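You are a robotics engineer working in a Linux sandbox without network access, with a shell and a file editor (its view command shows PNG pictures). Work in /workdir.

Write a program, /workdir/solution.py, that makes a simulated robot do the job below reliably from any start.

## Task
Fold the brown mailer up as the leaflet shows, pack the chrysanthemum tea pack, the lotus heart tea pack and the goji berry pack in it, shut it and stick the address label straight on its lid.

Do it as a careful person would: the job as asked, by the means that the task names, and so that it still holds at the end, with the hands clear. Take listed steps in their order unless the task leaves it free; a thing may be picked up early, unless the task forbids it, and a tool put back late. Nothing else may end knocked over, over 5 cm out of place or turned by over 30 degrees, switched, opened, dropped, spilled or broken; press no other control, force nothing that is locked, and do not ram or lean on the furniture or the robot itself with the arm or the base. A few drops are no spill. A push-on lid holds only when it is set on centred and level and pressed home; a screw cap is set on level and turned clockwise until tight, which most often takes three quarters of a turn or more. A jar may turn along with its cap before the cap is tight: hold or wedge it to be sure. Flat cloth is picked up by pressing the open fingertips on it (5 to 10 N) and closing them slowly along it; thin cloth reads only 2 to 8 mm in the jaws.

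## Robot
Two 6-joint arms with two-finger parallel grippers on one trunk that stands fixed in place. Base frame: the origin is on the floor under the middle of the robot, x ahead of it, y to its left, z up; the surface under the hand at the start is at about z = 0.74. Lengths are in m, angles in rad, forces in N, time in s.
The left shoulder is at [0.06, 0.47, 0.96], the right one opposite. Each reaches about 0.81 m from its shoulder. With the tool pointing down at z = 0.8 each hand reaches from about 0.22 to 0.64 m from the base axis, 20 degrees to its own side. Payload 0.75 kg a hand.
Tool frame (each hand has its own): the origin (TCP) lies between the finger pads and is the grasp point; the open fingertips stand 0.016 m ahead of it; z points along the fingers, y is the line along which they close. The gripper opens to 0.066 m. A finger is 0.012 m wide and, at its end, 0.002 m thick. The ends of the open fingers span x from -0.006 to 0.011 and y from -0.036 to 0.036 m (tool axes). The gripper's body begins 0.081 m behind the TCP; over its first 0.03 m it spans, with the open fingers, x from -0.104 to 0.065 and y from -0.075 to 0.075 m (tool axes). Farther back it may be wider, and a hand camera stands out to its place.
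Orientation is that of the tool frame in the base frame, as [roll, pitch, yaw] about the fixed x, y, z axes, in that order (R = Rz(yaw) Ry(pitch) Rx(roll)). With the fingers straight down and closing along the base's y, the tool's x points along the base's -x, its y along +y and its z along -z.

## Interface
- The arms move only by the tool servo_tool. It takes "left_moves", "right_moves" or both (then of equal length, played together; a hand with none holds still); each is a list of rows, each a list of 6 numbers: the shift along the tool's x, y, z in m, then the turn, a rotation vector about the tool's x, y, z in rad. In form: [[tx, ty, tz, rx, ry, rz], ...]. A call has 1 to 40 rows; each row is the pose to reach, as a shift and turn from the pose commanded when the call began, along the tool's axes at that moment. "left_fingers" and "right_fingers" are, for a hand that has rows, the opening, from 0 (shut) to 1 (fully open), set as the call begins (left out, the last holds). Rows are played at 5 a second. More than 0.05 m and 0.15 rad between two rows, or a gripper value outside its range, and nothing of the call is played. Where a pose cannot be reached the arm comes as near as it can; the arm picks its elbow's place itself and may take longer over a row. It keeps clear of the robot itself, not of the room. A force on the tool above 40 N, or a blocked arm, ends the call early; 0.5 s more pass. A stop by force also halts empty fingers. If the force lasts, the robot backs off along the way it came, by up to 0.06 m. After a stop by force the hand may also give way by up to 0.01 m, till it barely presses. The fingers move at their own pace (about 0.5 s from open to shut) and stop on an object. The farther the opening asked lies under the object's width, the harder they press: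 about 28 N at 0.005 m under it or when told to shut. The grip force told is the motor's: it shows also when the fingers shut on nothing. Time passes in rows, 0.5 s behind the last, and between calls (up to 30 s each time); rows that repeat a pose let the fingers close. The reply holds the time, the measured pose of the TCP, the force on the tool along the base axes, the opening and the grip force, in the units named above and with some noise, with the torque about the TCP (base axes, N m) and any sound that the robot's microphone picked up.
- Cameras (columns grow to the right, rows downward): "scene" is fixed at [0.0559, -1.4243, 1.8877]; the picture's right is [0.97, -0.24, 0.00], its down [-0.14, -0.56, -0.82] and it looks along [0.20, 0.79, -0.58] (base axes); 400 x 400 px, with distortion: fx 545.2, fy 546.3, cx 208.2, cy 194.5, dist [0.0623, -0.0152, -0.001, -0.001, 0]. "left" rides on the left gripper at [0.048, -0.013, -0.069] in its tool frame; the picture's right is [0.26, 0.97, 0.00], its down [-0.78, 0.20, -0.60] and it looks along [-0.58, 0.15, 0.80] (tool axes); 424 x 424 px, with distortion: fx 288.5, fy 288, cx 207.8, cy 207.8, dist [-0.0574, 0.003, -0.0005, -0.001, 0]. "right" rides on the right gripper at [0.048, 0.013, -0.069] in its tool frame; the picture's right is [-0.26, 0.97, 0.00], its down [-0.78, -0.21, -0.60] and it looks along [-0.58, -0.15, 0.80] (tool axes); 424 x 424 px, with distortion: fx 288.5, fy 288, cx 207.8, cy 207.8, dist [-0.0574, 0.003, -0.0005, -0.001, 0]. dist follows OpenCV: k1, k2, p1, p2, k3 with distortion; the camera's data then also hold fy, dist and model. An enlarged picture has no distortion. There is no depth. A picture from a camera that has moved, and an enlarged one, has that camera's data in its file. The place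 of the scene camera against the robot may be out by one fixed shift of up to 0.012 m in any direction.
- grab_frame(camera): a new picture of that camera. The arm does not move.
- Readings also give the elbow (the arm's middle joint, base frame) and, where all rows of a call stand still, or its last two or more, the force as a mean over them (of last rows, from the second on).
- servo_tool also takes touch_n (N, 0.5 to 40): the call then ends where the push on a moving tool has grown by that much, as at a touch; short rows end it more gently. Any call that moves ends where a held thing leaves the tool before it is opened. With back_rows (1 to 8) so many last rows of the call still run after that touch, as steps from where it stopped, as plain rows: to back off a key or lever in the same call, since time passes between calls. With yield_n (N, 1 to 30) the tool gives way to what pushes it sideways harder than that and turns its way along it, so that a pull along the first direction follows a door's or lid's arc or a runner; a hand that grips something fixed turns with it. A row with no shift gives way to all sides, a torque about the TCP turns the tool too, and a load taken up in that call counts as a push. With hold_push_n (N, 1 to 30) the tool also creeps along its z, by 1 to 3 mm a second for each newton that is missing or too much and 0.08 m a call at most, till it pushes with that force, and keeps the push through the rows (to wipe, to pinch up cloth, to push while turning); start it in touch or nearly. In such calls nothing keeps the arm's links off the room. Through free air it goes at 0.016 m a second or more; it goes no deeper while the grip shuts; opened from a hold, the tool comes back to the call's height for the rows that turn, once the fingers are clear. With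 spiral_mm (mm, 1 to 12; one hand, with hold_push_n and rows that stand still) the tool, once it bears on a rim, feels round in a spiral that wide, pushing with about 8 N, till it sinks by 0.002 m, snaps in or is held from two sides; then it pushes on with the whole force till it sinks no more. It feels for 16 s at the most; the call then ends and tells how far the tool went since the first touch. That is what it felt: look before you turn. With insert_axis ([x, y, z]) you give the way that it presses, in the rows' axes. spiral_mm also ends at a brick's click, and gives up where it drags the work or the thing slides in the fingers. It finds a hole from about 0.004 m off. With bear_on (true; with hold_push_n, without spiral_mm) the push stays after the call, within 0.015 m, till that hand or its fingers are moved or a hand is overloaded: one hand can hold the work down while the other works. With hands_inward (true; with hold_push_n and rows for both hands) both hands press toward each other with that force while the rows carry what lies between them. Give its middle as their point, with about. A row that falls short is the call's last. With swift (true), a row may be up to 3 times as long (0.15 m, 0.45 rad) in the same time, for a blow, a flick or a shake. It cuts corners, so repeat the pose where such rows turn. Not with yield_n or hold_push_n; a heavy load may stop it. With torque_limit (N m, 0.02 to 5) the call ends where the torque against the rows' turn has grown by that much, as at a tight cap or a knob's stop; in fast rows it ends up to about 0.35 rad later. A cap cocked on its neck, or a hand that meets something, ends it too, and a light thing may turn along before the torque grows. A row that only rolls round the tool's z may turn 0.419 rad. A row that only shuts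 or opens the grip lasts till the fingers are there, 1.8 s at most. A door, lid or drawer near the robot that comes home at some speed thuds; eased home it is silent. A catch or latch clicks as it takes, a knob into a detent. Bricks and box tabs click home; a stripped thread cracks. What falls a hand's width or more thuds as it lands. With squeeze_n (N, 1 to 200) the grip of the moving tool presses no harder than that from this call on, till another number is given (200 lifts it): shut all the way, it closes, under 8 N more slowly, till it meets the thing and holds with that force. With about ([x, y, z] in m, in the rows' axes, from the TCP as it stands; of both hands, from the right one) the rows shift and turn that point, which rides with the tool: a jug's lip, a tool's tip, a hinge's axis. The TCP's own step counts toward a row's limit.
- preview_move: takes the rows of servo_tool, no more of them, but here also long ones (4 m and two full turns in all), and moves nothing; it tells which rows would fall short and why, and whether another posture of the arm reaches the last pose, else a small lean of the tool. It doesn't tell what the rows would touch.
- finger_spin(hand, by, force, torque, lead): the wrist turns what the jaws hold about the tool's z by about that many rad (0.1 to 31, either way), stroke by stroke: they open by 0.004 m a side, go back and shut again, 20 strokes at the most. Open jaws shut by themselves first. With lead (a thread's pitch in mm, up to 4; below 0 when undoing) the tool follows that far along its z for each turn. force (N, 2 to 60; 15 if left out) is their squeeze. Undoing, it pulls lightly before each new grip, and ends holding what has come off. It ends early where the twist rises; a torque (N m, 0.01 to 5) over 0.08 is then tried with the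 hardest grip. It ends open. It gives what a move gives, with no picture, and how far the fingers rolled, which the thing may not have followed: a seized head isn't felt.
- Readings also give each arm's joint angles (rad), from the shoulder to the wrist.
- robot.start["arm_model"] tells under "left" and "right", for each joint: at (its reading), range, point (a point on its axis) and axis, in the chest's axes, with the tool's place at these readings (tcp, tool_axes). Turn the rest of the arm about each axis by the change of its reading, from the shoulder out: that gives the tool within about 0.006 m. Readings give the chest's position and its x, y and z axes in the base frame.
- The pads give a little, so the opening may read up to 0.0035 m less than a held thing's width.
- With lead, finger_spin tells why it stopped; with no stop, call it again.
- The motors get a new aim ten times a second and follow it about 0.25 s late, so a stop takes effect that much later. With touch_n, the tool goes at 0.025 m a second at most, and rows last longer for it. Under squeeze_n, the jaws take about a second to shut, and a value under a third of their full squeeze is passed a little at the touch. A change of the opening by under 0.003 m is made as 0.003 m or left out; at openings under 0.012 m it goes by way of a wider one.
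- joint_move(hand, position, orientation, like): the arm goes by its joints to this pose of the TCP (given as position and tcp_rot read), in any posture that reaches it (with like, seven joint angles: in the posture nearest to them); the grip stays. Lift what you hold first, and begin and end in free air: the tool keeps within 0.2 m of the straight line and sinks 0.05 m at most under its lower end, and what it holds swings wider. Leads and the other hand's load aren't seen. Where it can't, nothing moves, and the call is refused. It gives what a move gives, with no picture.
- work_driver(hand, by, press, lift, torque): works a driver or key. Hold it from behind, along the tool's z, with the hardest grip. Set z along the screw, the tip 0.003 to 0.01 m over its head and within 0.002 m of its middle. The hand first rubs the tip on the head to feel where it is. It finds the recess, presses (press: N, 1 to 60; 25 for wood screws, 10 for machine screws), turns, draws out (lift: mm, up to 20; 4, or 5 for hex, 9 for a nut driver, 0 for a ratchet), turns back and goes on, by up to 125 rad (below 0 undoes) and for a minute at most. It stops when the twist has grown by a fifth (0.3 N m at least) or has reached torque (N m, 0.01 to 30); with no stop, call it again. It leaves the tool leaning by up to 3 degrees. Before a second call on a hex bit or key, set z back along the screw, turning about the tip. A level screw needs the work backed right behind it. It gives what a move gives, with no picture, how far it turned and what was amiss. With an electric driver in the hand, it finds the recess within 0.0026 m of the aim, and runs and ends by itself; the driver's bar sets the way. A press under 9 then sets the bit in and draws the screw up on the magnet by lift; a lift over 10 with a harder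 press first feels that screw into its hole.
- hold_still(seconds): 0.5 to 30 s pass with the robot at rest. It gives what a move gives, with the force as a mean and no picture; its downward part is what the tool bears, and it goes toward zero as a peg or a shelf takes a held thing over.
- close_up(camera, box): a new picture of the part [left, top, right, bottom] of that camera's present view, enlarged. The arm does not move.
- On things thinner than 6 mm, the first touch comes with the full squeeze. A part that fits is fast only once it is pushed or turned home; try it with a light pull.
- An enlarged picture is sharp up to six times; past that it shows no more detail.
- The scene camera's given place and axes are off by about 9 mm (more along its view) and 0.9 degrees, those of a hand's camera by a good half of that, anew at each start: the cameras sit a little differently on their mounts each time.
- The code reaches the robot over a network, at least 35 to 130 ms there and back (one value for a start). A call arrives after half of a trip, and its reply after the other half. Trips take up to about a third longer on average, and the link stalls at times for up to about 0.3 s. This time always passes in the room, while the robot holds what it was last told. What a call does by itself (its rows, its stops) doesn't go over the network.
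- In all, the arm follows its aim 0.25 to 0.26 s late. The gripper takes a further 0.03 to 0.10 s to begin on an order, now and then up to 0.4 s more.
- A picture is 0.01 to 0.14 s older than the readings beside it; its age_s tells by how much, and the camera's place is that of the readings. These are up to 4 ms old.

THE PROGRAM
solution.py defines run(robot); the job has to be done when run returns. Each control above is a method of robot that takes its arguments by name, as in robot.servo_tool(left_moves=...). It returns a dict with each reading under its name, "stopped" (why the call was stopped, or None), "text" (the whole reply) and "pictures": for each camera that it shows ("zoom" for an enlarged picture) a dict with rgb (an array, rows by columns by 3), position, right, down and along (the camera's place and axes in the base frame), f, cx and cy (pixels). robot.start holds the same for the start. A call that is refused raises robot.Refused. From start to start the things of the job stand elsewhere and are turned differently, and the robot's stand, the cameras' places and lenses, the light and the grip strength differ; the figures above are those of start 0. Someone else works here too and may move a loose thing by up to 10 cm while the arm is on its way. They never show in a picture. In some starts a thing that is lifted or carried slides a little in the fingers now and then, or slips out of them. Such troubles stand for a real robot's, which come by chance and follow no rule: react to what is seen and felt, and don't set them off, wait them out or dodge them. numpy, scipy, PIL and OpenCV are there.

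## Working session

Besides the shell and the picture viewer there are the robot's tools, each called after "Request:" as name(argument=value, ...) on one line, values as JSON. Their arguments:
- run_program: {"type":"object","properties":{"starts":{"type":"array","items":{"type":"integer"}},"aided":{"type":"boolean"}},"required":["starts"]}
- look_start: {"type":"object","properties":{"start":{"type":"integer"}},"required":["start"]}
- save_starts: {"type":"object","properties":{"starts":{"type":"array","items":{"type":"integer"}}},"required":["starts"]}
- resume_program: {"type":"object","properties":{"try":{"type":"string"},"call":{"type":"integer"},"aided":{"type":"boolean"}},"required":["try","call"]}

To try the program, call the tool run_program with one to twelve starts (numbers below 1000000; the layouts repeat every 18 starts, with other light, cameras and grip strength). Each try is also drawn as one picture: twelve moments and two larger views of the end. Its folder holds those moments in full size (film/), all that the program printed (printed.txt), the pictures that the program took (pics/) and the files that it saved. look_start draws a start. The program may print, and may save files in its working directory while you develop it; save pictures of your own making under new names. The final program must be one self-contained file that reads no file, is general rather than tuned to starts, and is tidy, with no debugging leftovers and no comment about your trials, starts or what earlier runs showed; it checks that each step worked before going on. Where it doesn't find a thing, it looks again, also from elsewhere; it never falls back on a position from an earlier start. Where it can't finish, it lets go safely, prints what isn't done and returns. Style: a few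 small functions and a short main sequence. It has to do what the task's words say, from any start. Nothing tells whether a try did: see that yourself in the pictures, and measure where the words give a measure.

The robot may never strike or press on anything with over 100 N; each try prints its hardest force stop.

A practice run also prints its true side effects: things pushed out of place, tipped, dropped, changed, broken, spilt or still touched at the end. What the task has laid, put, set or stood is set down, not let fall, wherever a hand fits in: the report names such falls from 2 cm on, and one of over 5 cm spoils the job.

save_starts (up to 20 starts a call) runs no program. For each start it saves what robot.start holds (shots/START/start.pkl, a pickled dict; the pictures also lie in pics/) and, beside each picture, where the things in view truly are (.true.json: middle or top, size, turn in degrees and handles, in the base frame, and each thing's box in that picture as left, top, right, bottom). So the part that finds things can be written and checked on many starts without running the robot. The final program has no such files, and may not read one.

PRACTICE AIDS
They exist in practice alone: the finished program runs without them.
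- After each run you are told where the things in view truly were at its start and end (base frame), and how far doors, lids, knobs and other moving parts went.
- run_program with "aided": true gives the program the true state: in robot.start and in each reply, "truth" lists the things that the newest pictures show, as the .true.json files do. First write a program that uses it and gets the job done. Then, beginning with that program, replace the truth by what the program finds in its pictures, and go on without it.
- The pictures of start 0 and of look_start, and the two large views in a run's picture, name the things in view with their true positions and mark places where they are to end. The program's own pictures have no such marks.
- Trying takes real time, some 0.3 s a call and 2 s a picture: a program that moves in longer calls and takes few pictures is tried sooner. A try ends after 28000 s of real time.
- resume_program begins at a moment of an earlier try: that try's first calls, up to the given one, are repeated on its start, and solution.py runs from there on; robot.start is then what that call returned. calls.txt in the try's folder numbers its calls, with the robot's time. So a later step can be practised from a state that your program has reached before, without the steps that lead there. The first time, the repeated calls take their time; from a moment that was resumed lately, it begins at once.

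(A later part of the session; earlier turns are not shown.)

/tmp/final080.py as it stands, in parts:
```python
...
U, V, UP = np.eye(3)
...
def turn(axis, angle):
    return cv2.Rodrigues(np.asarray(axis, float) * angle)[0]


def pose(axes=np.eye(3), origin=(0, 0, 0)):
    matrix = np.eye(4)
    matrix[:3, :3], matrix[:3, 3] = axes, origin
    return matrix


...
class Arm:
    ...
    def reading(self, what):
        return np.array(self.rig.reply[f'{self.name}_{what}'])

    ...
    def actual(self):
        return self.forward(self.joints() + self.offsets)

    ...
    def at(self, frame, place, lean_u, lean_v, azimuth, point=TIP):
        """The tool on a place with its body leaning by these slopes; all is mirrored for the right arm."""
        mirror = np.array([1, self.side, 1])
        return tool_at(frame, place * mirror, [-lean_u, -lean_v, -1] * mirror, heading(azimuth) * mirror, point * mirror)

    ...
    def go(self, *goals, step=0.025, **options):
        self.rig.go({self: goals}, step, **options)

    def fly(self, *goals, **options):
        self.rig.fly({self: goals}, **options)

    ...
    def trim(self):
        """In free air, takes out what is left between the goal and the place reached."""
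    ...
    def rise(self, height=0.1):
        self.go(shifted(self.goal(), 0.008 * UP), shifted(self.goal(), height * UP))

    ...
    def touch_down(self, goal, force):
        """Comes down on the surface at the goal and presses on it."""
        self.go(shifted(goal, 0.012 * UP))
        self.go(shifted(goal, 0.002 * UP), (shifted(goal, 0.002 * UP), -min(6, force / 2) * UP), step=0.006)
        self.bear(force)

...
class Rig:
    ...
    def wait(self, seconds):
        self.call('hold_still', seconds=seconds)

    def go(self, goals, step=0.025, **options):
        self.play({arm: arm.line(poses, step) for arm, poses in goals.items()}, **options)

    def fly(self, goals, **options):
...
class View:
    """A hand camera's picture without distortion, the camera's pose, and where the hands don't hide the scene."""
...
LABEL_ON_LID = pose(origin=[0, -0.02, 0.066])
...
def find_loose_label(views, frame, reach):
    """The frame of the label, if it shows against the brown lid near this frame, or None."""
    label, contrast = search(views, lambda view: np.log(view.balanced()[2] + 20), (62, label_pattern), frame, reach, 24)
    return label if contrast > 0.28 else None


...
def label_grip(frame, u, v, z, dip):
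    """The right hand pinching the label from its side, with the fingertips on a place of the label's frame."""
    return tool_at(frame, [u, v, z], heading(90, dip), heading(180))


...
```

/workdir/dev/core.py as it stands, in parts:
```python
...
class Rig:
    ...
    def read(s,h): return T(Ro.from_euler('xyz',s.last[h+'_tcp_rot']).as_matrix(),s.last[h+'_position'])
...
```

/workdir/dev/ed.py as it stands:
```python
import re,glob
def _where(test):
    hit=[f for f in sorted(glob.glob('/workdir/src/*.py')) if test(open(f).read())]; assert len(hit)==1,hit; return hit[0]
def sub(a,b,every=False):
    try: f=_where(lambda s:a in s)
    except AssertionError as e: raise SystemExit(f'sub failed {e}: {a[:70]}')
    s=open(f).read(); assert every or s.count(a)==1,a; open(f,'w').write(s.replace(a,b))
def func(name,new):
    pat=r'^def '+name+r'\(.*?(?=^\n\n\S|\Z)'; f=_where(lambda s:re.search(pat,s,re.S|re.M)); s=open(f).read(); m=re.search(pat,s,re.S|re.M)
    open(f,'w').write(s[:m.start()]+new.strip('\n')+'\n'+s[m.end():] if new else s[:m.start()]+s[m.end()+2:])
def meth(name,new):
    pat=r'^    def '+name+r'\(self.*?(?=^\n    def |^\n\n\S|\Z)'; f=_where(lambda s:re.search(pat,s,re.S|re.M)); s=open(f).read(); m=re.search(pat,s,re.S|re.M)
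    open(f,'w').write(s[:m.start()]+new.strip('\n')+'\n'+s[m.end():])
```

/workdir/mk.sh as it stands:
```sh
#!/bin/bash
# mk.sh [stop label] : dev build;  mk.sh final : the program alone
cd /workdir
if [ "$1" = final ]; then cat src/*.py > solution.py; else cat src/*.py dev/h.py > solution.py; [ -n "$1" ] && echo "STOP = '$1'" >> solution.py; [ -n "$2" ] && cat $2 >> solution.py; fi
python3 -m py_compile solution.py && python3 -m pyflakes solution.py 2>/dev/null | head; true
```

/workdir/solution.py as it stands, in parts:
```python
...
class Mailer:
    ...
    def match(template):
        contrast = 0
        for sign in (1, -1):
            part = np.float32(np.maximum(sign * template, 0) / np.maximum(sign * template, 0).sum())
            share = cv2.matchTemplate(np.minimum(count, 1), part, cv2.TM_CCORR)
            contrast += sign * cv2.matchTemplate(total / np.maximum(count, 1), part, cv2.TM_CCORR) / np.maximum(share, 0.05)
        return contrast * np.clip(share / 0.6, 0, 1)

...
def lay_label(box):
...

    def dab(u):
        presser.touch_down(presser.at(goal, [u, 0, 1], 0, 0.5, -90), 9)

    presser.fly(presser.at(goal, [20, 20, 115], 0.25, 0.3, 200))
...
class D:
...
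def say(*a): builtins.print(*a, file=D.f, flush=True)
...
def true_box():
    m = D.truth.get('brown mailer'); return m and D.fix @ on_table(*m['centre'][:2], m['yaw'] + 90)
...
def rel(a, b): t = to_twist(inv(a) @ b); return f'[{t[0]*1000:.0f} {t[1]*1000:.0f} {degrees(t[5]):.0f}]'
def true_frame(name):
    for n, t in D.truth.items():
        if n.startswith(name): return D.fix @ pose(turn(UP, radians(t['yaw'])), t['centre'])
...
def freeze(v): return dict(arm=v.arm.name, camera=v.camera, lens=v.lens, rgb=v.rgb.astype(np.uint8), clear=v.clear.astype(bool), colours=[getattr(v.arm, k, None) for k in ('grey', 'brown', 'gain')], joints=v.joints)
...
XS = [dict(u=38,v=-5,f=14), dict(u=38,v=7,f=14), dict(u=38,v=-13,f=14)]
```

```bash
cd /workdir
cat > dev/x_label2.py <<'E'

MARKS = ()
X0 = dict(p=19, r=7, z=30, u=31, v=0, f=9, z2=20, p2=12, r2=15)
def lab():
    b = true_box(); t = D.truth['address label']
    return rel(b @ LABEL_ON_LID, true_frame('address') @ pose(turn(UP, np.pi / 2))) + f"z{t['centre'][2] * 1000 - 740:.0f}t{t['tilt']}"
def lay_label(box):
    presser, arm = box.rig.arms
    goal, grip = box.place @ LABEL_ON_LID, label_grip(np.eye(4), -36, -8, 0, 0)
    def held(place, pitch, roll):
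        axes = turn(V, radians(pitch)) @ turn(U, -radians(roll))
        return goal @ pose(axes, np.array(place) / 1000 - axes @ [-0.036, -0.008, 0])
    presser.fly(presser.at(goal, [20, 20, 115], 0.25, 0.3, 200))
    arm.go(held([-25, -100, 84], 0, 10) @ grip, held([-30, -8, 64], 0, 5) @ grip)
    for place, pitch in (([-30, -8, 48], 0), ([-29, -8, 46], 14)):
        arm.go(held(place, pitch, 5) @ grip); arm.trim(); box.rig.wait(0.5)
        expected = arm.actual() @ inv(grip) @ pose(turn(V, radians(5)), [0, 0, -0.003])
        label = find_loose_label([View(presser)], expected, 15)
        grip = inv(label) @ expected @ grip
    presser.fly(presser.at(goal, [30, 30, 75], 0, 0.5, -90), opening=0)
    for x in XS:
        X = {**X0, **x}; o = [str(x), lab()]
        arm.go(held([-31, -8, 40], X['p'], X['r']) @ grip, held([-31, -8, X['z']], X['p'], X['r']) @ grip, step=0.005); o.append('low' + lab())
        presser.touch_down(presser.at(goal, [X['u'], X['v'], 1], 0, 0.5, -90), X['f']); o.append(f"dab{lab()} F{presser.reading('ft_force')[2]:.0f}")
        arm.go(held([-33, -8, X['z2']], X['p2'], X['r2']) @ grip, step=0.005); o.append('down' + lab())
        presser.rise(0.06); o.append('free' + lab())
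        arm.go(held([-31, -8, 30], 19, 7) @ grip, held([-20, -8, 50], 35, 5) @ grip, held([-20, -8, 75], 25, 5) @ grip, step=0.005); o.append('up' + lab() + rel(box.place, true_box()))
        arm.go(held([-29, -8, 46], 14, 5) @ grip)
        say('X', *o)
    raise SystemExit
_run2 = run
def run(robot):
    try: _run2(robot)
    except SystemExit: pass
E
cat > xl.sh <<'E'
#!/bin/bash
cd /workdir; d=$(ls -d runs/* | tail -1); grep -A12 "^X\|Traceb" $d/log.txt | cut -c1-220
./mk.sh "" dev/x_label2.py; echo "XS = $1" >> solution.py
E
./xl.sh "[dict(u=38,v=-5,f=14), dict(u=38,v=7,f=14), dict(u=38,v=-13,f=14)]"
```

```text
(no output)
```

Request:
resume_program(try="083_start302", call=573, aided=true)

```text
start 302: the program ran to its end; ended at 1089 s after 52 calls; force stops 0; side effects: tp label is still touched; tp label does not stay where it was left; picture: runs/090_start302/film.png
truly, at the start (base frame, m): brown mailer middle [0.298, -0.014, 0.741], turned -102.0 degrees; chrysanthemum tea pack middle [0.44, 0.478, 0.756], turned -162.0 degrees; brown mailer inside top [0.302, -0.015, 0.743], turned -102.0 degrees; lotus heart tea pack middle [0.463, 0.393, 0.756], turned -169.0 degrees; goji berry pack middle [0.486, 0.308, 0.756], turned -163.0 degrees; address label middle [0.322, -0.411, 0.815], turned -72.0 degrees; tea board middle [0.463, 0.393, 0.744], turned -165.0 degrees; brown mailer left inner wall middle [0.341, 0.184, 0.742], turned to -0.0 degrees (shut 90.0, open 0.0); brown mailer left wall top middle [0.334, 0.149, 0.742], turned to -0.0 degrees (shut 90.0, open 0.0); brown mailer front wall middle [0.209, 0.006, 0.741], turned to 0.0 degrees (shut 90.0, open 0.0); brown mailer back wall middle [0.388, -0.033, 0.741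], turned to -0.0 degrees (shut 90.0, open 0.0); brown mailer left outer wall middle [0.326, 0.114, 0.741], turned to 0.0 degrees (shut 90.0, open 0.0); brown mailer right outer wall middle [0.27, -0.142, 0.741], turned to 0.0 degrees (shut 90.0, open 0.0); brown mailer left front ear middle [0.236, 0.124, 0.741], turned to -0.0 degrees (shut 90.0, open 0.0); brown mailer right front ear middle [0.184, -0.113, 0.741], turned to -0.0 degrees (shut 90.0, open 0.0); brown mailer right back ear middle [0.36, -0.151, 0.741], turned to 0.0 degrees (shut 90.0, open 0.0)
truly, at the end (base frame, m): address label middle [0.322, -0.016, 0.841], turned -75.0 degrees; brown mailer lid middle [0.306, -0.008, 0.804], turned to 91.3 degrees (shut 90.0, open 0.0); brown mailer right wall top middle [0.332, -0.099, 0.806], turned to 91.3 degrees (shut 90.0, open 0.0); brown mailer right lid wing middle [0.331, -0.091, 0.78], turned to 90.2 degrees (shut 90.0, open 0.0); brown mailer right inner wall middle [0.331, -0.095, 0.774], turned to 88.1 degrees (shut 90.0, open 0.0); brown mailer right outer wall middle [0.333, -0.102, 0.774], turned to 89.6 degrees (shut 90.0, open 0.0); brown mailer tuck flap middle [0.251, -0.024, 0.773], turned to 88.3 degrees (shut 90.0, open 0.0); brown mailer front wall middle [0.248, -0.024, 0.774], turned to 89.3 degrees (shut 90.0, open 0.0); brown mailer back wall middle [0.362, 0.009, 0.774], turned to 91.0 degrees (shut 90.0, open 0.0); brown mailer left wall top middle [0.279, 0.084, 0.806], turned to 90.5 degrees (shut 90.0, open 0.0); brown mailer left lid wing middle [0.282, 0.075, 0.78], turned to 93.5 degrees (shut 90.0, open 0.0); brown mailer left inner wall middle [0.28, 0.08, 0.774], turned to 88.9 degrees (shut 90.0, open 0.0); brown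 mailer left front ear middle [0.247, 0.074, 0.773], turned to 89.5 degrees (shut 90.0, open 0.0); brown mailer left outer wall middle [0.278, 0.087, 0.774], turned to 89.6 degrees (shut 90.0, open 0.0); label feeder middle [0.36, -0.395, 0.777], turned -75.0 degrees; mailer leaflet middle [0.752, 0.02, 0.873], turned -94.0 degrees
truly, parts that move: brown mailer left inner wall turns from 90 (shut) to 0 (open) degrees: -0 at the start, -0 to 88.9 on the way, 88.9 at the end; brown mailer left wall top turns from 90 (shut) to 0 (open) degrees: -0 at the start, -0 to 90.5 on the way, 90.5 at the end; brown mailer front wall turns from 90 (shut) to 0 (open) degrees: 0 at the start, 0 to 89.4 on the way, 89.3 at the end; brown mailer back wall turns from 90 (shut) to 0 (open) degrees: -0 at the start, -0 to 91.2 on the way, 91 at the end; brown mailer left outer wall turns from 90 (shut) to 0 (open) degrees: 0 at the start, 0 to 89.6 on the way, 89.6 at the end; brown mailer right outer wall turns from 90 (shut) to 0 (open) degrees: 0 at the start, 0 to 89.6 on the way, 89.6 at the end; brown mailer left front ear turns from 90 (shut) to 0 (open) degrees: -0 at the start, -0 to 89.5 on the way, 89.5 at the end; brown mailer right front ear turns from 90 (shut) to 0 (open) degrees: -0 at the start, -0 to 89.7 on the way, 89.7 at the end
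```

```bash
cd /workdir; ./xl.sh "[]"
```

```text
X {'u': 38, 'v': -5, 'f': 14} [7 -1 3]z98t24 low[7 -1 2]z85t21 dab[6 -2 -0]z85t45 F14 down[3 -1 -0]z80t34 free[3 -1 -0]z80t33 up[15 -2 4]z120t33[-2 1 -0]
X {'u': 38, 'v': 7, 'f': 14} [10 -4 3]z97t27 low[7 -1 3]z86t22 dab[7 -2 8]z85t40 F15 down[5 -2 7]z81t35 free[5 -1 3]z82t16 up[14 -3 5]z118t33[-2 1 -0]
X {'u': 38, 'v': -13, 'f': 14} [8 -2 3]z96t27 low[8 -0 2]z86t22 dab[7 -0 -1]z85t47 F12 down[4 -1 -1]z80t35 free[5 -1 2]z81t15 up[14 -3 4]z120t33[-2 1 -0]
```

```bash
cd /workdir; ./xl.sh "[dict(u=35,v=-13,f=14)] + [dict(u=u,v=v,f=14) for u in (35,30) for v in (-18,-13,-8,-3,1)] + [dict(u=35,v=v,f=14,z=z) for z in (26,34) for v in (-13,-8,-3)]" > /dev/null
```

```text
(no output)
```

Request:
resume_program(try="083_start302", call=573, aided=true)

```text
start 302: the program ran to its end; ended at 1299 s after 203 calls; force stops 0; side effects: tp label is still touched; picture: runs/091_start302/film.png
truly, at the start (base frame, m): brown mailer middle [0.298, -0.014, 0.741], turned -102.0 degrees; chrysanthemum tea pack middle [0.44, 0.478, 0.756], turned -162.0 degrees; brown mailer inside top [0.302, -0.015, 0.743], turned -102.0 degrees; lotus heart tea pack middle [0.463, 0.393, 0.756], turned -169.0 degrees; goji berry pack middle [0.486, 0.308, 0.756], turned -163.0 degrees; address label middle [0.322, -0.411, 0.815], turned -72.0 degrees; tea board middle [0.463, 0.393, 0.744], turned -165.0 degrees; brown mailer left inner wall middle [0.341, 0.184, 0.742], turned to -0.0 degrees (shut 90.0, open 0.0); brown mailer left wall top middle [0.334, 0.149, 0.742], turned to -0.0 degrees (shut 90.0, open 0.0); brown mailer front wall middle [0.209, 0.006, 0.741], turned to 0.0 degrees (shut 90.0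, open 0.0); brown mailer back wall middle [0.388, -0.033, 0.741], turned to -0.0 degrees (shut 90.0, open 0.0); brown mailer left outer wall middle [0.326, 0.114, 0.741], turned to 0.0 degrees (shut 90.0, open 0.0); brown mailer right outer wall middle [0.27, -0.142, 0.741], turned to 0.0 degrees (shut 90.0, open 0.0); brown mailer left front ear middle [0.236, 0.124, 0.741], turned to -0.0 degrees (shut 90.0, open 0.0); brown mailer right front ear middle [0.184, -0.113, 0.741], turned to -0.0 degrees (shut 90.0, open 0.0); brown mailer right back ear middle [0.36, -0.151, 0.741], turned to 0.0 degrees (shut 90.0, open 0.0)
truly, at the end (base frame, m): address label middle [0.323, -0.015, 0.839], turned -76.0 degrees; brown mailer lid middle [0.255, -0.023, 0.805], turned to 90.7 degrees (shut 90.0, open 0.0); brown mailer right wall top middle [0.276, -0.116, 0.806], turned to 91.2 degrees (shut 90.0, open 0.0); brown mailer back wall middle [0.312, -0.011, 0.774], turned to 91.1 degrees (shut 90.0, open 0.0); brown mailer right lid wing middle [0.274, -0.108, 0.78], turned to 90.2 degrees (shut 90.0, open 0.0); brown mailer right inner wall middle [0.275, -0.113, 0.774], turned to 88.1 degrees (shut 90.0, open 0.0); brown mailer right outer wall middle [0.277, -0.12, 0.774], turned to 89.6 degrees (shut 90.0, open 0.0); brown mailer tuck flap middle [0.2, -0.036, 0.774], turned to 88.9 degrees (shut 90.0, open 0.0); brown mailer front wall middle [0.197, -0.036, 0.774], turned to 89.2 degrees (shut 90.0, open 0.0); brown mailer left wall top middle [0.234, 0.069, 0.806], turned to 90.4 degrees (shut 90.0, open 0.0); brown mailer left lid wing middle [0.237, 0.06, 0.781], turned to 93.5 degrees (shut 90.0, open 0.0); brown mailer left inner wall middle [0.235, 0.066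, 0.774], turned to 88.9 degrees (shut 90.0, open 0.0); brown mailer left outer wall middle [0.233, 0.073, 0.774], turned to 89.6 degrees (shut 90.0, open 0.0); label feeder middle [0.36, -0.393, 0.777], turned -73.0 degrees; mailer leaflet middle [0.752, 0.02, 0.873], turned -94.0 degrees; tea board middle [0.463, 0.393, 0.744], turned -165.0 degrees
truly, parts that move: brown mailer left inner wall turns from 90 (shut) to 0 (open) degrees: -0 at the start, -0 to 88.9 on the way, 88.9 at the end; brown mailer left wall top turns from 90 (shut) to 0 (open) degrees: -0 at the start, -0 to 90.5 on the way, 90.4 at the end; brown mailer front wall turns from 90 (shut) to 0 (open) degrees: 0 at the start, 0 to 89.4 on the way, 89.2 at the end; brown mailer back wall turns from 90 (shut) to 0 (open) degrees: -0 at the start, -0 to 91.2 on the way, 91.1 at the end; brown mailer left outer wall turns from 90 (shut) to 0 (open) degrees: 0 at the start, 0 to 89.6 on the way, 89.6 at the end; brown mailer right outer wall turns from 90 (shut) to 0 (open) degrees: 0 at the start, 0 to 89.6 on the way, 89.6 at the end; brown mailer left front ear turns from 90 (shut) to 0 (open) degrees: -0 at the start, -0 to -0 on the way, -0 at the end; brown mailer right front ear turns from 90 (shut) to 0 (open) degrees: -0 at the start, -0 to 89.7 on the way, 89.7 at the end
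```

```bash
cd /workdir; ./xl.sh "[]" | sed "s/'//g; s/ up\[.*//"
```

```text
X {u: 35, v: -13, f: 14} [7 -2 3]z99t24 low[5 -1 3]z86t23 dab[7 -0 -4]z88t51 F13 down[3 -1 -5]z85t43 free[4 -1 3]z81t15
X {u: 35, v: -18, f: 14} [4 -2 3]z98t26 low[3 1 3]z86t23 dab[3 1 -2]z87t43 F11 down[2 0 -3]z83t44 free[4 -0 3]z82t17
X {u: 35, v: -13, f: 14} [5 -3 3]z100t26 low[4 -1 2]z86t22 dab[5 0 -2]z86t44 F12 down[4 -0 -4]z84t42 free[4 1 2]z82t17
X {u: 35, v: -8, f: 14} [6 -1 3]z99t26 low[3 1 3]z86t23 dab[3 2 -0]z86t40 F14 down[1 2 -0]z80t37 free[3 2 2]z81t15
X {u: 35, v: -3, f: 14} [5 -4 3]z99t26 low[5 -2 2]z86t23 dab[4 -1 -1]z86t44 F13 down[2 0 -1]z80t34 free[0 -1 -1]z80t33
X {u: 35, v: 1, f: 14} [5 -1 2]z99t25 low[3 2 2]z87t23 dab[3 2 -1]z86t43 F12 down[1 2 -1]z81t37 free[1 2 -1]z81t36
X {u: 30, v: -18, f: 14} [-4 1 -1]z99t83 low[-4 1 -0]z86t78 dab[-4 2 -0]z86t79 F14 down[-2 2 -1]z86t87 free[-3 2 -0]z86t85
X {u: 30, v: -13, f: 14} [6 -1 2]z99t26 low[5 0 2]z84t25 dab[5 1 -2]z85t45 F12 down[4 1 -4]z82t37 free[4 -0 2]z80t17
X {u: 30, v: -8, f: 14} [9 -0 2]z99t26 low[6 0 3]z84t26 dab[6 1 -0]z84t37 F14 down[4 1 -1]z81t32 free[4 2 2]z80t17
X {u: 30, v: -3, f: 14} [8 1 2]z99t26 low[5 1 3]z84t26 dab[5 2 -0]z84t41 F12 down[3 3 -1]z82t34 free[4 2 2]z80t18
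X {u: 30, v: 1, f: 14} [6 -1 2]z99t26 low[4 -1 3]z84t26 dab[6 -1 -1]z83t34 F14 down[-2 -0 -1]z73t17 free[4 -1 1]z78t22
X {u: 35, v: -13, f: 14, z: 26} [9 -3 1]z97t26 low[7 -1 2]z77t28 dab[-7 -0 -0]z66t69 F10 down[-9 -1 -2]z64t62 free[5 -3 2]z74t28
X {u: 35, v: -8, f: 14, z: 26} [7 -1 1]z99t27 low[5 -1 2]z77t28 dab[-7 -1 3]z65t66 F9 down[-6 -3 -0]z63t58 free[3 -2 2]z76t27
X {u: 35, v: -3, f: 14, z: 26} [8 -1 1]z98t26 low[6 0 2]z77t28 dab[6 1 2]z77t29 F11 down[4 -0 2]z73t26 free[4 -0 2]z75t27
X {u: 35, v: -13, f: 14, z: 34} [9 -0 1]z98t26 low[5 0 2]z86t28 dab[-11 -2 4]z71t75 F10 down[-11 1 -1]z63t74 free[6 -1 2]z77t27
X {u: 35, v: -8, f: 14, z: 34} [8 -2 1]z100t26 low[4 -1 3]z86t29 dab[4 -3 8]z81t39 F16 down[5 -1 -2]z73t24 free[4 -11 -11]z106t45
X {u: 35, v: -3, f: 14, z: 34} [8 -1 2]z99t26 low[6 -1 2]z85t28 dab[7 -0 2]z85t28 F10 down[7 -2 3]z73t28 free[7 -1 2]z75t27
```

```bash
cd /workdir
cat > /tmp/e.py <<'E'
from ed import *
sub("""    def dab(u):
        presser.touch_down(presser.at(goal, [u, 0, 1], 0, 0.5, -90), 9)
""","""    def dab(u, v=0):
        presser.touch_down(presser.at(goal, [u, v - 3, 1], 0, 0.5, -90), 11)
""")
sub("""    dab(31)
""","""    for v in (0, -7, 7):  # the raised label takes hold only when it is pressed close to its middle line
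        dab(33, v)
        presser.rise(0.014)
    dab(33)
""")
E
PYTHONPATH=$PYTHONPATH:dev python3 /tmp/e.py
cat > xl.sh <<'E'
#!/bin/bash
# xl.sh DV : show the last label experiment, build the next with this aiming error
cd /workdir; d=$(ls -d runs/* | tail -1); tail -1 $d/solution.py; grep -A400 -m1 "touch_down<dab" $d/trace.txt | awk '/lab\[/{match($0,/lab\[[^]]*\]z[0-9]*t[0-9]*/); s=substr($0,RSTART+3,RLENGTH-3); if (s!=o) printf " %s%s", substr($2,1,1), s; o=s} END{print ""}'; grep -A12 Traceb $d/log.txt; grep "!!" $d/log.txt
./mk.sh; sed -i "s/\[u, v - 3, 1\]/[u, v - 3 + ($1), 1]/" solution.py; echo "MARKS = ()  # $1" >> solution.py
E
./xl.sh 11 >/dev/null; grep -n "v - 3" solution.py
```

```text
1770:        presser.touch_down(presser.at(goal, [u, v - 3 + (11), 1], 0, 0.5, -90), 11)
```

Request:
resume_program(try="083_start302", call=573, aided=true)

```text
start 302: the program ran to its end; ended at 1165 s after 126 calls; force stops 0; side effects: none; picture: runs/092_start302/film.png
truly, at the start (base frame, m): brown mailer middle [0.298, -0.014, 0.741], turned -102.0 degrees; chrysanthemum tea pack middle [0.44, 0.478, 0.756], turned -162.0 degrees; brown mailer inside top [0.302, -0.015, 0.743], turned -102.0 degrees; lotus heart tea pack middle [0.463, 0.393, 0.756], turned -169.0 degrees; goji berry pack middle [0.486, 0.308, 0.756], turned -163.0 degrees; address label middle [0.322, -0.411, 0.815], turned -72.0 degrees; tea board middle [0.463, 0.393, 0.744], turned -165.0 degrees; brown mailer left inner wall middle [0.341, 0.184, 0.742], turned to -0.0 degrees (shut 90.0, open 0.0); brown mailer left wall top middle [0.334, 0.149, 0.742], turned to -0.0 degrees (shut 90.0, open 0.0); brown mailer front wall middle [0.209, 0.006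, 0.741], turned to 0.0 degrees (shut 90.0, open 0.0); brown mailer back wall middle [0.388, -0.033, 0.741], turned to -0.0 degrees (shut 90.0, open 0.0); brown mailer left outer wall middle [0.326, 0.114, 0.741], turned to 0.0 degrees (shut 90.0, open 0.0); brown mailer right outer wall middle [0.27, -0.142, 0.741], turned to 0.0 degrees (shut 90.0, open 0.0); brown mailer left front ear middle [0.236, 0.124, 0.741], turned to -0.0 degrees (shut 90.0, open 0.0); brown mailer right front ear middle [0.184, -0.113, 0.741], turned to -0.0 degrees (shut 90.0, open 0.0); brown mailer right back ear middle [0.36, -0.151, 0.741], turned to 0.0 degrees (shut 90.0, open 0.0)
truly, at the end (base frame, m): address label middle [0.319, -0.018, 0.806], turned -68.0 degrees; brown mailer left wall top middle [0.286, 0.099, 0.806], turned to 90.5 degrees (shut 90.0, open 0.0); brown mailer right wall top middle [0.328, -0.087, 0.806], turned to 91.3 degrees (shut 90.0, open 0.0); brown mailer right front ear middle [0.296, -0.094, 0.773], turned to 89.5 degrees (shut 90.0, open 0.0); brown mailer left outer wall middle [0.286, 0.102, 0.774], turned to 89.6 degrees (shut 90.0, open 0.0); brown mailer left lid wing middle [0.289, 0.09, 0.78], turned to 93.5 degrees (shut 90.0, open 0.0); brown mailer left inner wall middle [0.287, 0.095, 0.774], turned to 88.9 degrees (shut 90.0, open 0.0); brown mailer right lid wing middle [0.327, -0.078, 0.78], turned to 90.3 degrees (shut 90.0, open 0.0); brown mailer right outer wall middle [0.329, -0.09, 0.774], turned to 89.6 degrees (shut 90.0, open 0.0); brown mailer right inner wall middle [0.327, -0.083, 0.774], turned to 88.1 degrees (shut 90.0, open 0.0); brown mailer front wall middle [0.249, -0.007, 0.774], turned to 89.4 degrees (shut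 90.0, open 0.0); brown mailer lid middle [0.308, 0.006, 0.804], turned to 91.3 degrees (shut 90.0, open 0.0); brown mailer back wall middle [0.364, 0.019, 0.774], turned to 91.0 degrees (shut 90.0, open 0.0); label feeder middle [0.361, -0.394, 0.777], turned -72.0 degrees; tea board middle [0.463, 0.393, 0.744], turned -165.0 degrees
truly, parts that move: brown mailer left inner wall turns from 90 (shut) to 0 (open) degrees: -0 at the start, -0 to 88.9 on the way, 88.9 at the end; brown mailer left wall top turns from 90 (shut) to 0 (open) degrees: -0 at the start, -0 to 90.5 on the way, 90.5 at the end; brown mailer front wall turns from 90 (shut) to 0 (open) degrees: 0 at the start, 0 to 89.4 on the way, 89.4 at the end; brown mailer back wall turns from 90 (shut) to 0 (open) degrees: -0 at the start, -0 to 91.2 on the way, 91 at the end; brown mailer left outer wall turns from 90 (shut) to 0 (open) degrees: 0 at the start, 0 to 89.6 on the way, 89.6 at the end; brown mailer right outer wall turns from 90 (shut) to 0 (open) degrees: 0 at the start, 0 to 89.6 on the way, 89.6 at the end; brown mailer left front ear turns from 90 (shut) to 0 (open) degrees: -0 at the start, -0 to -0 on the way, -0 at the end; brown mailer right front ear turns from 90 (shut) to 0 (open) degrees: -0 at the start, -0 to 89.7 on the way, 89.5 at the end
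```

```bash
cd /workdir; ./xl.sh -10
```

```text
MARKS = ()  # 11
 t[6 1 3]z85t22 t[5 0 10]z85t39 b[5 0 11]z85t44 r[7 1 3]z85t22 t[6 1 1]z85t39 b[6 1 -0]z85t47 b[6 1 -0]z85t50 r[9 1 3]z85t21 t[9 1 2]z85t21 t[8 1 6]z84t36 b[7 1 3]z84t43 b[7 1 3]z84t44 r[9 1 2]z85t21 t[8 1 7]z84t35 b[7 1 9]z84t43 l[5 0 8]z81t37 g[6 0 8]z80t33 l[5 -5 9]z75t16 r[5 -5 9]z74t15 r[4 -6 9]z66t2 r[5 -5 9]z66t2 r[4 -3 9]z66t2 r[4 -2 9]z66t2
!! #672 stick the label on: the label was not found
!! #692 stick the label on: the label was not found
!! #699 Stopped: could not stick the label on. Not done: stick the label on.
```

Request:
resume_program(try="083_start302", call=573, aided=true)

```text
start 302: the program ran to its end; ended at 1118 s after 83 calls; force stops 0; side effects: none; picture: runs/093_start302/film.png
truly, at the start (base frame, m): brown mailer middle [0.298, -0.014, 0.741], turned -102.0 degrees; chrysanthemum tea pack middle [0.44, 0.478, 0.756], turned -162.0 degrees; brown mailer inside top [0.302, -0.015, 0.743], turned -102.0 degrees; lotus heart tea pack middle [0.463, 0.393, 0.756], turned -169.0 degrees; goji berry pack middle [0.486, 0.308, 0.756], turned -163.0 degrees; address label middle [0.322, -0.411, 0.815], turned -72.0 degrees; tea board middle [0.463, 0.393, 0.744], turned -165.0 degrees; brown mailer left inner wall middle [0.341, 0.184, 0.742], turned to -0.0 degrees (shut 90.0, open 0.0); brown mailer left wall top middle [0.334, 0.149, 0.742], turned to -0.0 degrees (shut 90.0, open 0.0); brown mailer front wall middle [0.209, 0.006, 0.741], turned to 0.0 degrees (shut 90.0, open 0.0); brown mailer back wall middle [0.388, -0.033, 0.741], turned to -0.0 degrees (shut 90.0, open 0.0); brown mailer left outer wall middle [0.326, 0.114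, 0.741], turned to 0.0 degrees (shut 90.0, open 0.0); brown mailer right outer wall middle [0.27, -0.142, 0.741], turned to 0.0 degrees (shut 90.0, open 0.0); brown mailer left front ear middle [0.236, 0.124, 0.741], turned to -0.0 degrees (shut 90.0, open 0.0); brown mailer right front ear middle [0.184, -0.113, 0.741], turned to -0.0 degrees (shut 90.0, open 0.0); brown mailer right back ear middle [0.36, -0.151, 0.741], turned to 0.0 degrees (shut 90.0, open 0.0)
truly, at the end (base frame, m): address label middle [0.314, -0.011, 0.806], turned -80.0 degrees; brown mailer left wall top middle [0.286, 0.099, 0.806], turned to 90.5 degrees (shut 90.0, open 0.0); brown mailer right wall top middle [0.328, -0.087, 0.806], turned to 91.3 degrees (shut 90.0, open 0.0); brown mailer left outer wall middle [0.286, 0.102, 0.774], turned to 89.6 degrees (shut 90.0, open 0.0); brown mailer left lid wing middle [0.289, 0.09, 0.78], turned to 93.5 degrees (shut 90.0, open 0.0); brown mailer left inner wall middle [0.287, 0.095, 0.774], turned to 88.9 degrees (shut 90.0, open 0.0); brown mailer right front ear middle [0.295, -0.094, 0.773], turned to 89.5 degrees (shut 90.0, open 0.0); brown mailer right lid wing middle [0.327, -0.079, 0.78], turned to 90.3 degrees (shut 90.0, open 0.0); brown mailer right outer wall middle [0.328, -0.09, 0.774], turned to 89.6 degrees (shut 90.0, open 0.0); brown mailer right inner wall middle [0.327, -0.083, 0.774], turned to 88.1 degrees (shut 90.0, open 0.0); brown mailer front wall middle [0.249, -0.007, 0.774], turned to 89.4 degrees (shut 90.0, open 0.0); brown mailer lid middle [0.307, 0.006, 0.804], turned to 91.3 degrees (shut 90.0, open 0.0); brown mailer tuck flap middle [0.252, -0.006, 0.773], turned to 88.3 degrees (shut 90.0, open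 0.0); brown mailer back wall middle [0.364, 0.019, 0.774], turned to 91.0 degrees (shut 90.0, open 0.0); label feeder middle [0.359, -0.394, 0.777], turned -74.0 degrees; tea board middle [0.463, 0.393, 0.744], turned -165.0 degrees
truly, parts that move: brown mailer left inner wall turns from 90 (shut) to 0 (open) degrees: -0 at the start, -0 to 88.9 on the way, 88.9 at the end; brown mailer left wall top turns from 90 (shut) to 0 (open) degrees: -0 at the start, -0 to 90.5 on the way, 90.5 at the end; brown mailer front wall turns from 90 (shut) to 0 (open) degrees: 0 at the start, 0 to 89.4 on the way, 89.4 at the end; brown mailer back wall turns from 90 (shut) to 0 (open) degrees: -0 at the start, -0 to 91.2 on the way, 91 at the end; brown mailer left outer wall turns from 90 (shut) to 0 (open) degrees: 0 at the start, 0 to 89.6 on the way, 89.6 at the end; brown mailer right outer wall turns from 90 (shut) to 0 (open) degrees: 0 at the start, 0 to 89.6 on the way, 89.6 at the end; brown mailer left front ear turns from 90 (shut) to 0 (open) degrees: -0 at the start, -0 to -0 on the way, -0 at the end; brown mailer right front ear turns from 90 (shut) to 0 (open) degrees: -0 at the start, -0 to 89.7 on the way, 89.5 at the end
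```

```bash
cd /workdir; ./xl.sh 0
```

```text
MARKS = ()  # -10
 t[6 0 3]z86t22 t[5 0 -0]z86t38 b[6 0 -1]z86t45 b[6 0 -2]z86t48 r[8 -0 2]z85t21 t[7 -0 -0]z85t38 b[7 -0 -1]z85t45 b[7 -0 -1]z85t47 r[9 -0 2]z85t21 t[8 -0 -0]z85t40 b[8 -0 -0]z85t42 b[8 -0 -1]z85t46 r[10 -1 2]z85t21 t[8 -0 -1]z85t42 b[8 -0 -1]z85t47 b[7 -0 -2]z85t49 l[4 -1 -3]z81t36 g[3 2 -3]z79t17 l[2 1 -3]z71t10 r[2 2 -3]z66t2 r[1 2 -3]z66t2 r[1 3 -3]z66t2 r[1 4 -3]z66t2 b[1 5 -3]z66t2
```

Request:
resume_program(try="083_start302", call=573, aided=true)

```text
start 302: the program ran to its end; ended at 1114 s after 84 calls; force stops 0; side effects: none; picture: runs/094_start302/film.png
truly, at the start (base frame, m): brown mailer middle [0.298, -0.014, 0.741], turned -102.0 degrees; chrysanthemum tea pack middle [0.44, 0.478, 0.756], turned -162.0 degrees; brown mailer inside top [0.302, -0.015, 0.743], turned -102.0 degrees; lotus heart tea pack middle [0.463, 0.393, 0.756], turned -169.0 degrees; goji berry pack middle [0.486, 0.308, 0.756], turned -163.0 degrees; address label middle [0.322, -0.411, 0.815], turned -72.0 degrees; tea board middle [0.463, 0.393, 0.744], turned -165.0 degrees; brown mailer left inner wall middle [0.341, 0.184, 0.742], turned to -0.0 degrees (shut 90.0, open 0.0); brown mailer left wall top middle [0.334, 0.149, 0.742], turned to -0.0 degrees (shut 90.0, open 0.0); brown mailer front wall middle [0.209, 0.006, 0.741], turned to 0.0 degrees (shut 90.0, open 0.0); brown mailer back wall middle [0.388, -0.033, 0.741], turned to -0.0 degrees (shut 90.0, open 0.0); brown mailer left outer wall middle [0.326, 0.114, 0.741], turned to 0.0 degrees (shut 90.0, open 0.0); brown mailer right outer wall middle [0.27, -0.142, 0.741], turned to 0.0 degrees (shut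 90.0, open 0.0); brown mailer left front ear middle [0.236, 0.124, 0.741], turned to -0.0 degrees (shut 90.0, open 0.0); brown mailer right front ear middle [0.184, -0.113, 0.741], turned to -0.0 degrees (shut 90.0, open 0.0); brown mailer right back ear middle [0.36, -0.151, 0.741], turned to 0.0 degrees (shut 90.0, open 0.0)
truly, at the end (base frame, m): address label middle [0.312, -0.014, 0.806], turned -77.0 degrees; brown mailer left wall top middle [0.286, 0.099, 0.806], turned to 90.5 degrees (shut 90.0, open 0.0); brown mailer right wall top middle [0.328, -0.087, 0.806], turned to 91.3 degrees (shut 90.0, open 0.0); brown mailer right front ear middle [0.296, -0.094, 0.773], turned to 89.5 degrees (shut 90.0, open 0.0); brown mailer left outer wall middle [0.286, 0.102, 0.774], turned to 89.6 degrees (shut 90.0, open 0.0); brown mailer left lid wing middle [0.29, 0.09, 0.78], turned to 93.5 degrees (shut 90.0, open 0.0); brown mailer left inner wall middle [0.287, 0.095, 0.774], turned to 88.9 degrees (shut 90.0, open 0.0); brown mailer right lid wing middle [0.327, -0.078, 0.78], turned to 90.3 degrees (shut 90.0, open 0.0); brown mailer right outer wall middle [0.329, -0.09, 0.774], turned to 89.6 degrees (shut 90.0, open 0.0); brown mailer right inner wall middle [0.327, -0.083, 0.774], turned to 88.1 degrees (shut 90.0, open 0.0); brown mailer front wall middle [0.249, -0.007, 0.774], turned to 89.4 degrees (shut 90.0, open 0.0); brown mailer tuck flap middle [0.252, -0.006, 0.773], turned to 88.2 degrees (shut 90.0, open 0.0); brown mailer lid middle [0.308, 0.006, 0.804], turned to 91.4 degrees (shut 90.0, open 0.0); brown mailer back wall middle [0.364, 0.019, 0.774], turned to 90.9 degrees (shut 90.0, open 0.0); label feeder middle [0.36, -0.392,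 0.777], turned -72.0 degrees; tea board middle [0.463, 0.393, 0.744], turned -165.0 degrees
truly, parts that move: brown mailer left inner wall turns from 90 (shut) to 0 (open) degrees: -0 at the start, -0 to 88.9 on the way, 88.9 at the end; brown mailer left wall top turns from 90 (shut) to 0 (open) degrees: -0 at the start, -0 to 90.5 on the way, 90.5 at the end; brown mailer front wall turns from 90 (shut) to 0 (open) degrees: 0 at the start, 0 to 89.4 on the way, 89.4 at the end; brown mailer back wall turns from 90 (shut) to 0 (open) degrees: -0 at the start, -0 to 91.2 on the way, 90.9 at the end; brown mailer left outer wall turns from 90 (shut) to 0 (open) degrees: 0 at the start, 0 to 89.6 on the way, 89.6 at the end; brown mailer right outer wall turns from 90 (shut) to 0 (open) degrees: 0 at the start, 0 to 89.6 on the way, 89.6 at the end; brown mailer left front ear turns from 90 (shut) to 0 (open) degrees: -0 at the start, -0 to -0 on the way, -0 at the end; brown mailer right front ear turns from 90 (shut) to 0 (open) degrees: -0 at the start, -0 to 89.7 on the way, 89.5 at the end
```

```bash
cd /workdir; ./xl.sh 5
```

```text
MARKS = ()  # 0
 t[5 -1 3]z85t22 t[4 -1 1]z85t40 b[4 -1 -0]z85t47 b[4 -1 -0]z84t49 r[7 -1 2]z84t20 t[7 -1 2]z84t21 t[6 -1 -0]z84t37 b[5 -1 -0]z84t47 b[4 -1 -0]z84t49 b[4 -1 -0]z84t50 t[4 -1 -0]z84t49 b[4 -1 -0]z83t50 l[2 -1 -0]z80t33 g[1 -1 -0]z77t32 l[-1 -1 -0]z68t2 r[-2 -0 -0]z66t2 r[-0 1 1]z66t2 r[-1 1 1]z66t2 r[-1 2 1]z66t2 r[-2 3 -0]z66t2
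```

```bash
cd /workdir; cp /tmp/src079/f_main.py src/f_main.py; python3 dev/show.py find_pattern oblong feeder_pattern; sed -n '/^class View/,/^def /p' src/c_track.py
```

```text
def find_pattern(views, layer, pattern, frame, reach, yaws, cell):
    """Finds a flat thing in the plane of a frame, up to reach mm from its origin and turned by one of the yaws.

    layer gives a picture for each view. pattern is the thing's half size and a function of u and v that gives
    templates, which are above 0 where that picture is to be bright and below 0 where dark. All of them have to fit.
    Gives the thing's frame and the contrast found.
    """
    size, templates = pattern
    u, v = grid(reach + size, cell)
    points = apply(frame, np.dstack([u, v, 0 * u]) / 1000)
    total, count = np.zeros(u.shape, np.float32), np.zeros(u.shape, np.float32)
    for view in views:
        pixels = view.project(points)
        clear = sample(view.clear, pixels)
        total, count = total + clear * sample(np.float32(layer(view)), pixels), count + clear

    def match(template):
        contrast = 0
        for sign in (1, -1):
            part = np.float32(np.maximum(sign * template, 0) / np.maximum(sign * template, 0).sum())
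            share = cv2.matchTemplate(np.minimum(count, 1), part, cv2.TM_CCORR)
            contrast += sign * cv2.matchTemplate(total / np.maximum(count, 1), part, cv2.TM_CCORR) / np.maximum(share, 0.05)
        return contrast * np.clip(share / 0.6, 0, 1)

    u, v = grid(size, cell)
    best = (-np.inf, frame)
    for yaw in yaws:
        axes = turn(UP, radians(yaw))
        contrasts = [match(template) for template in templates(axes[0, 0] * u + axes[1, 0] * v, axes[0, 1] * u + axes[1, 1] * v)]
        _, peak, _, corner = cv2.minMaxLoc(np.minimum(np.mean(contrasts, 0), 2 * np.min(contrasts, 0)))
        if peak > best[0]:
            shift = (np.array(corner) - (len(contrasts[0]) - 1) / 2) * cell / 1000
            best = (peak, frame @ pose(axes, [*shift, 0]))
    return best[1], best[0]
def oblong(u, v, half_u, half_v):
    """1 inside an oblong round the origin and 0 outside, with a soft border."""
    return np.clip(0.5 + np.minimum(half_u - abs(u), half_v - abs(v)) / 2, 0, 1)
def feeder_pattern(u, v):
    """The three sides of the label that show against the dark feeder."""
    rim = label_pattern(u, v)[0] * (u > -9)
    return [rim * side for side in ((v > 12) & (u < 38), (v < -12) & (u < 38), (abs(v) < 26) & (u > 15))]
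class View:
    """A hand camera's picture without distortion, the camera's pose, and where the hands don't hide the scene."""

    def __init__(self, arm):
        shot = arm.rig.call('grab_frame', camera=arm.name)['pictures'][arm.name]
        self.arm, self.joints = arm, arm.joints()
        self.camera = arm.actual() @ arm.mount
        self.lens = np.array([[shot['f'], 0, shot['cx']], [0, shot.get('fy', shot['f']), shot['cy']], [0, 0, 1]])
        self.rgb = cv2.undistort(shot['rgb'], self.lens, np.array(shot.get('dist', [0.] * 5))).astype(np.float32)
        self.layers = None
        clear = np.zeros(self.rgb.shape[:2], np.float32)
        clear[2:-2, 2:-2] = 1
        for hand, count in ((arm, 2), (arm.other, None)):
            for part in hand_parts(hand.opening())[:count]:
                pixels = self.project(apply(hand.actual(), part))
                if abs(pixels).max() < 5000:
                    cv2.fillConvexPoly(clear, cv2.convexHull(np.int32(pixels)), 0)
        self.clear = cv2.erode(clear, np.ones((5, 5)))

    def project(self, points):
        """Pixels of points in the base frame; those behind the camera come far outside the picture."""
        local = apply(inv(self.camera), points) @ self.lens.T
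        return np.where(local[..., 2:] > 0.02, local[..., :2] / np.maximum(local[..., 2:], 0.02), -1e4)

    def balanced(self):
        """Red, green and blue with the camera's colour cast and gain taken out."""
        return np.moveaxis(np.minimum(blur(self.rgb, 0.6) / self.arm.grey, 255), 2, 0) * self.arm.gain

    def prepare(self):
        """Sets the layers: how brown a pixel is (grey 0, card 1), its log brightness, and whether it tells anything."""
        red, green, blue = self.balanced()
        brown = (red - blue) / ((blur(red, 2.5) + 12) * self.arm.brown)
        self.layers = np.dstack([np.clip(brown, -0.2, 1.4), np.log(green + 15), self.clear]).astype(np.float32)
        return self

    def slopes(self, points, normals):
        """How far each point's picture moves along its normal (px) for a shift of the point (m, base axes)."""
        local = apply(inv(self.camera), points)
        scaled = normals * np.diag(self.lens)[:2] / local[:, 2:]
        return np.c_[scaled, -(scaled * local[:, :2]).sum(1) / local[:, 2]] @ self.camera[:3, :3].T

    def camera_slopes(self, points, slopes):
        """The same for a twist of the camera."""
        return -np.c_[slopes @ self.camera[:3, :3], np.cross(points - self.camera[:3, 3], slopes) @ self.camera[:3, :3]]


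def learn_colours(arm, views):
```

```bash
cd /workdir; python3 - <<'E'
s=open('dev/x_label2.py').read()
a=s.index("    for x in XS:"); b=s.index("    raise SystemExit")
s=s[:a]+'''    P = dict(A=([-31, -8, 30], 19, 7), B=([-33, -8, 20], 12, 15))
    arm.go(held([-31, -8, 40], 19, 7) @ grip)
    def snap(o):
        pickle.dump(dict(view=freeze(View(presser)), goal=goal, lab=lab()), open(f'tw_{D.n:04d}.pkl', 'wb')); o.append(lab())
    for first, v, second in XS:
        o = [first, v, second]
        arm.go(held(*P[first]) @ grip, step=0.005); o.append(lab())
        presser.touch_down(presser.at(goal, [33, v, 1], 0, 0.5, -90), 11); snap(o)
        if second != first: arm.go(held(*P[second]) @ grip, step=0.005); snap(o)
        presser.rise(0.014); o.append('free' + lab())
        say('X', *o)
'''+s[b:]
open('dev/x_label3.py','w').write(s)
E
cat > xl3.sh <<'E'
#!/bin/bash
cd /workdir; d=$(ls -d runs/* | tail -1); grep -A12 "^X\|Traceb" $d/log.txt | cut -c1-220
./mk.sh "" dev/x_label3.py; echo "XS = $1" >> solution.py
E
chmod +x xl3.sh; ./xl3.sh "[('A',8,'B'),('B',8,'B'),('A',5,'B'),('B',5,'B'),('A',-14,'B'),('B',-14,'B'),('A',3,'B'),('B',-11,'B'),('B',2,'B'),('B',-7,'B'),('B',-3,'B')]" > /dev/null
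```

```text
(no output)
```

Request:
resume_program(try="083_start302", call=573, aided=true)

```text
start 302: the program ran to its end; ended at 1119 s after 108 calls; force stops 0; side effects: tp label is still touched; picture: runs/095_start302/film.png
truly, at the start (base frame, m): brown mailer middle [0.298, -0.014, 0.741], turned -102.0 degrees; chrysanthemum tea pack middle [0.44, 0.478, 0.756], turned -162.0 degrees; brown mailer inside top [0.302, -0.015, 0.743], turned -102.0 degrees; lotus heart tea pack middle [0.463, 0.393, 0.756], turned -169.0 degrees; goji berry pack middle [0.486, 0.308, 0.756], turned -163.0 degrees; address label middle [0.322, -0.411, 0.815], turned -72.0 degrees; tea board middle [0.463, 0.393, 0.744], turned -165.0 degrees; brown mailer left inner wall middle [0.341, 0.184, 0.742], turned to -0.0 degrees (shut 90.0, open 0.0); brown mailer left wall top middle [0.334, 0.149, 0.742], turned to -0.0 degrees (shut 90.0, open 0.0); brown mailer front wall middle [0.209, 0.006, 0.741], turned to 0.0 degrees (shut 90.0, open 0.0); brown mailer back wall middle [0.388, -0.033, 0.741], turned to -0.0 degrees (shut 90.0, open 0.0); brown mailer left outer wall middle [0.326, 0.114, 0.741], turned to 0.0 degrees (shut 90.0, open 0.0); brown mailer right outer wall middle [0.27, -0.142, 0.741], turned to 0.0 degrees (shut 90.0, open 0.0); brown mailer left front ear middle [0.236, 0.124, 0.741], turned to -0.0 degrees (shut 90.0, open 0.0); brown mailer right front ear middle [0.184, -0.113, 0.741], turned to -0.0 degrees (shut 90.0, open 0.0); brown mailer right back ear middle [0.36, -0.151, 0.741], turned to 0.0 degrees (shut 90.0, open 0.0)
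truly, at the end (base frame, m): address label middle [0.317, -0.015, 0.822], turned -78.0 degrees; brown mailer lid middle [0.308, 0.004, 0.804], turned to 91.2 degrees (shut 90.0, open 0.0); brown mailer right wall top middle [0.328, -0.089, 0.806], turned to 91.3 degrees (shut 90.0, open 0.0); brown mailer right lid wing middle [0.327, -0.081, 0.78], turned to 90.3 degrees (shut 90.0, open 0.0); brown mailer back wall middle [0.365, 0.016, 0.774], turned to 91.1 degrees (shut 90.0, open 0.0); brown mailer right inner wall middle [0.327, -0.086, 0.774], turned to 88.1 degrees (shut 90.0, open 0.0); brown mailer right outer wall middle [0.329, -0.093, 0.774], turned to 89.6 degrees (shut 90.0, open 0.0); brown mailer tuck flap middle [0.253, -0.009, 0.773], turned to 88.4 degrees (shut 90.0, open 0.0); brown mailer front wall middle [0.25, -0.009, 0.774], turned to 89.3 degrees (shut 90.0, open 0.0); brown mailer left wall top middle [0.287, 0.096, 0.806], turned to 90.5 degrees (shut 90.0, open 0.0); brown mailer left inner wall middle [0.288, 0.093, 0.774], turned to 88.9 degrees (shut 90.0, open 0.0); brown mailer left outer wall middle [0.286, 0.1, 0.774], turned to 89.6 degrees (shut 90.0, open 0.0); brown mailer left front ear middle [0.255, 0.089, 0.773], turned to 89.5 degrees (shut 90.0, open 0.0); label feeder middle [0.364, -0.403, 0.777], turned -68.0 degrees; mailer leaflet middle [0.752, 0.02, 0.873], turned -94.0 degrees; tea board middle [0.463, 0.393, 0.744], turned -165.0 degrees
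truly, parts that move: brown mailer left inner wall turns from 90 (shut) to 0 (open) degrees: -0 at the start, -0 to 88.9 on the way, 88.9 at the end; brown mailer left wall top turns from 90 (shut) to 0 (open) degrees: -0 at the start, -0 to 90.5 on the way, 90.5 at the end; brown mailer front wall turns from 90 (shut) to 0 (open) degrees: 0 at the start, 0 to 89.4 on the way, 89.3 at the end; brown mailer back wall turns from 90 (shut) to 0 (open) degrees: -0 at the start, -0 to 91.2 on the way, 91.1 at the end; brown mailer left outer wall turns from 90 (shut) to 0 (open) degrees: 0 at the start, 0 to 89.6 on the way, 89.6 at the end; brown mailer right outer wall turns from 90 (shut) to 0 (open) degrees: 0 at the start, 0 to 89.6 on the way, 89.6 at the end; brown mailer left front ear turns from 90 (shut) to 0 (open) degrees: -0 at the start, -0 to 89.5 on the way, 89.5 at the end; brown mailer right front ear turns from 90 (shut) to 0 (open) degrees: -0 at the start, -0 to 89.7 on the way, 89.7 at the end
```

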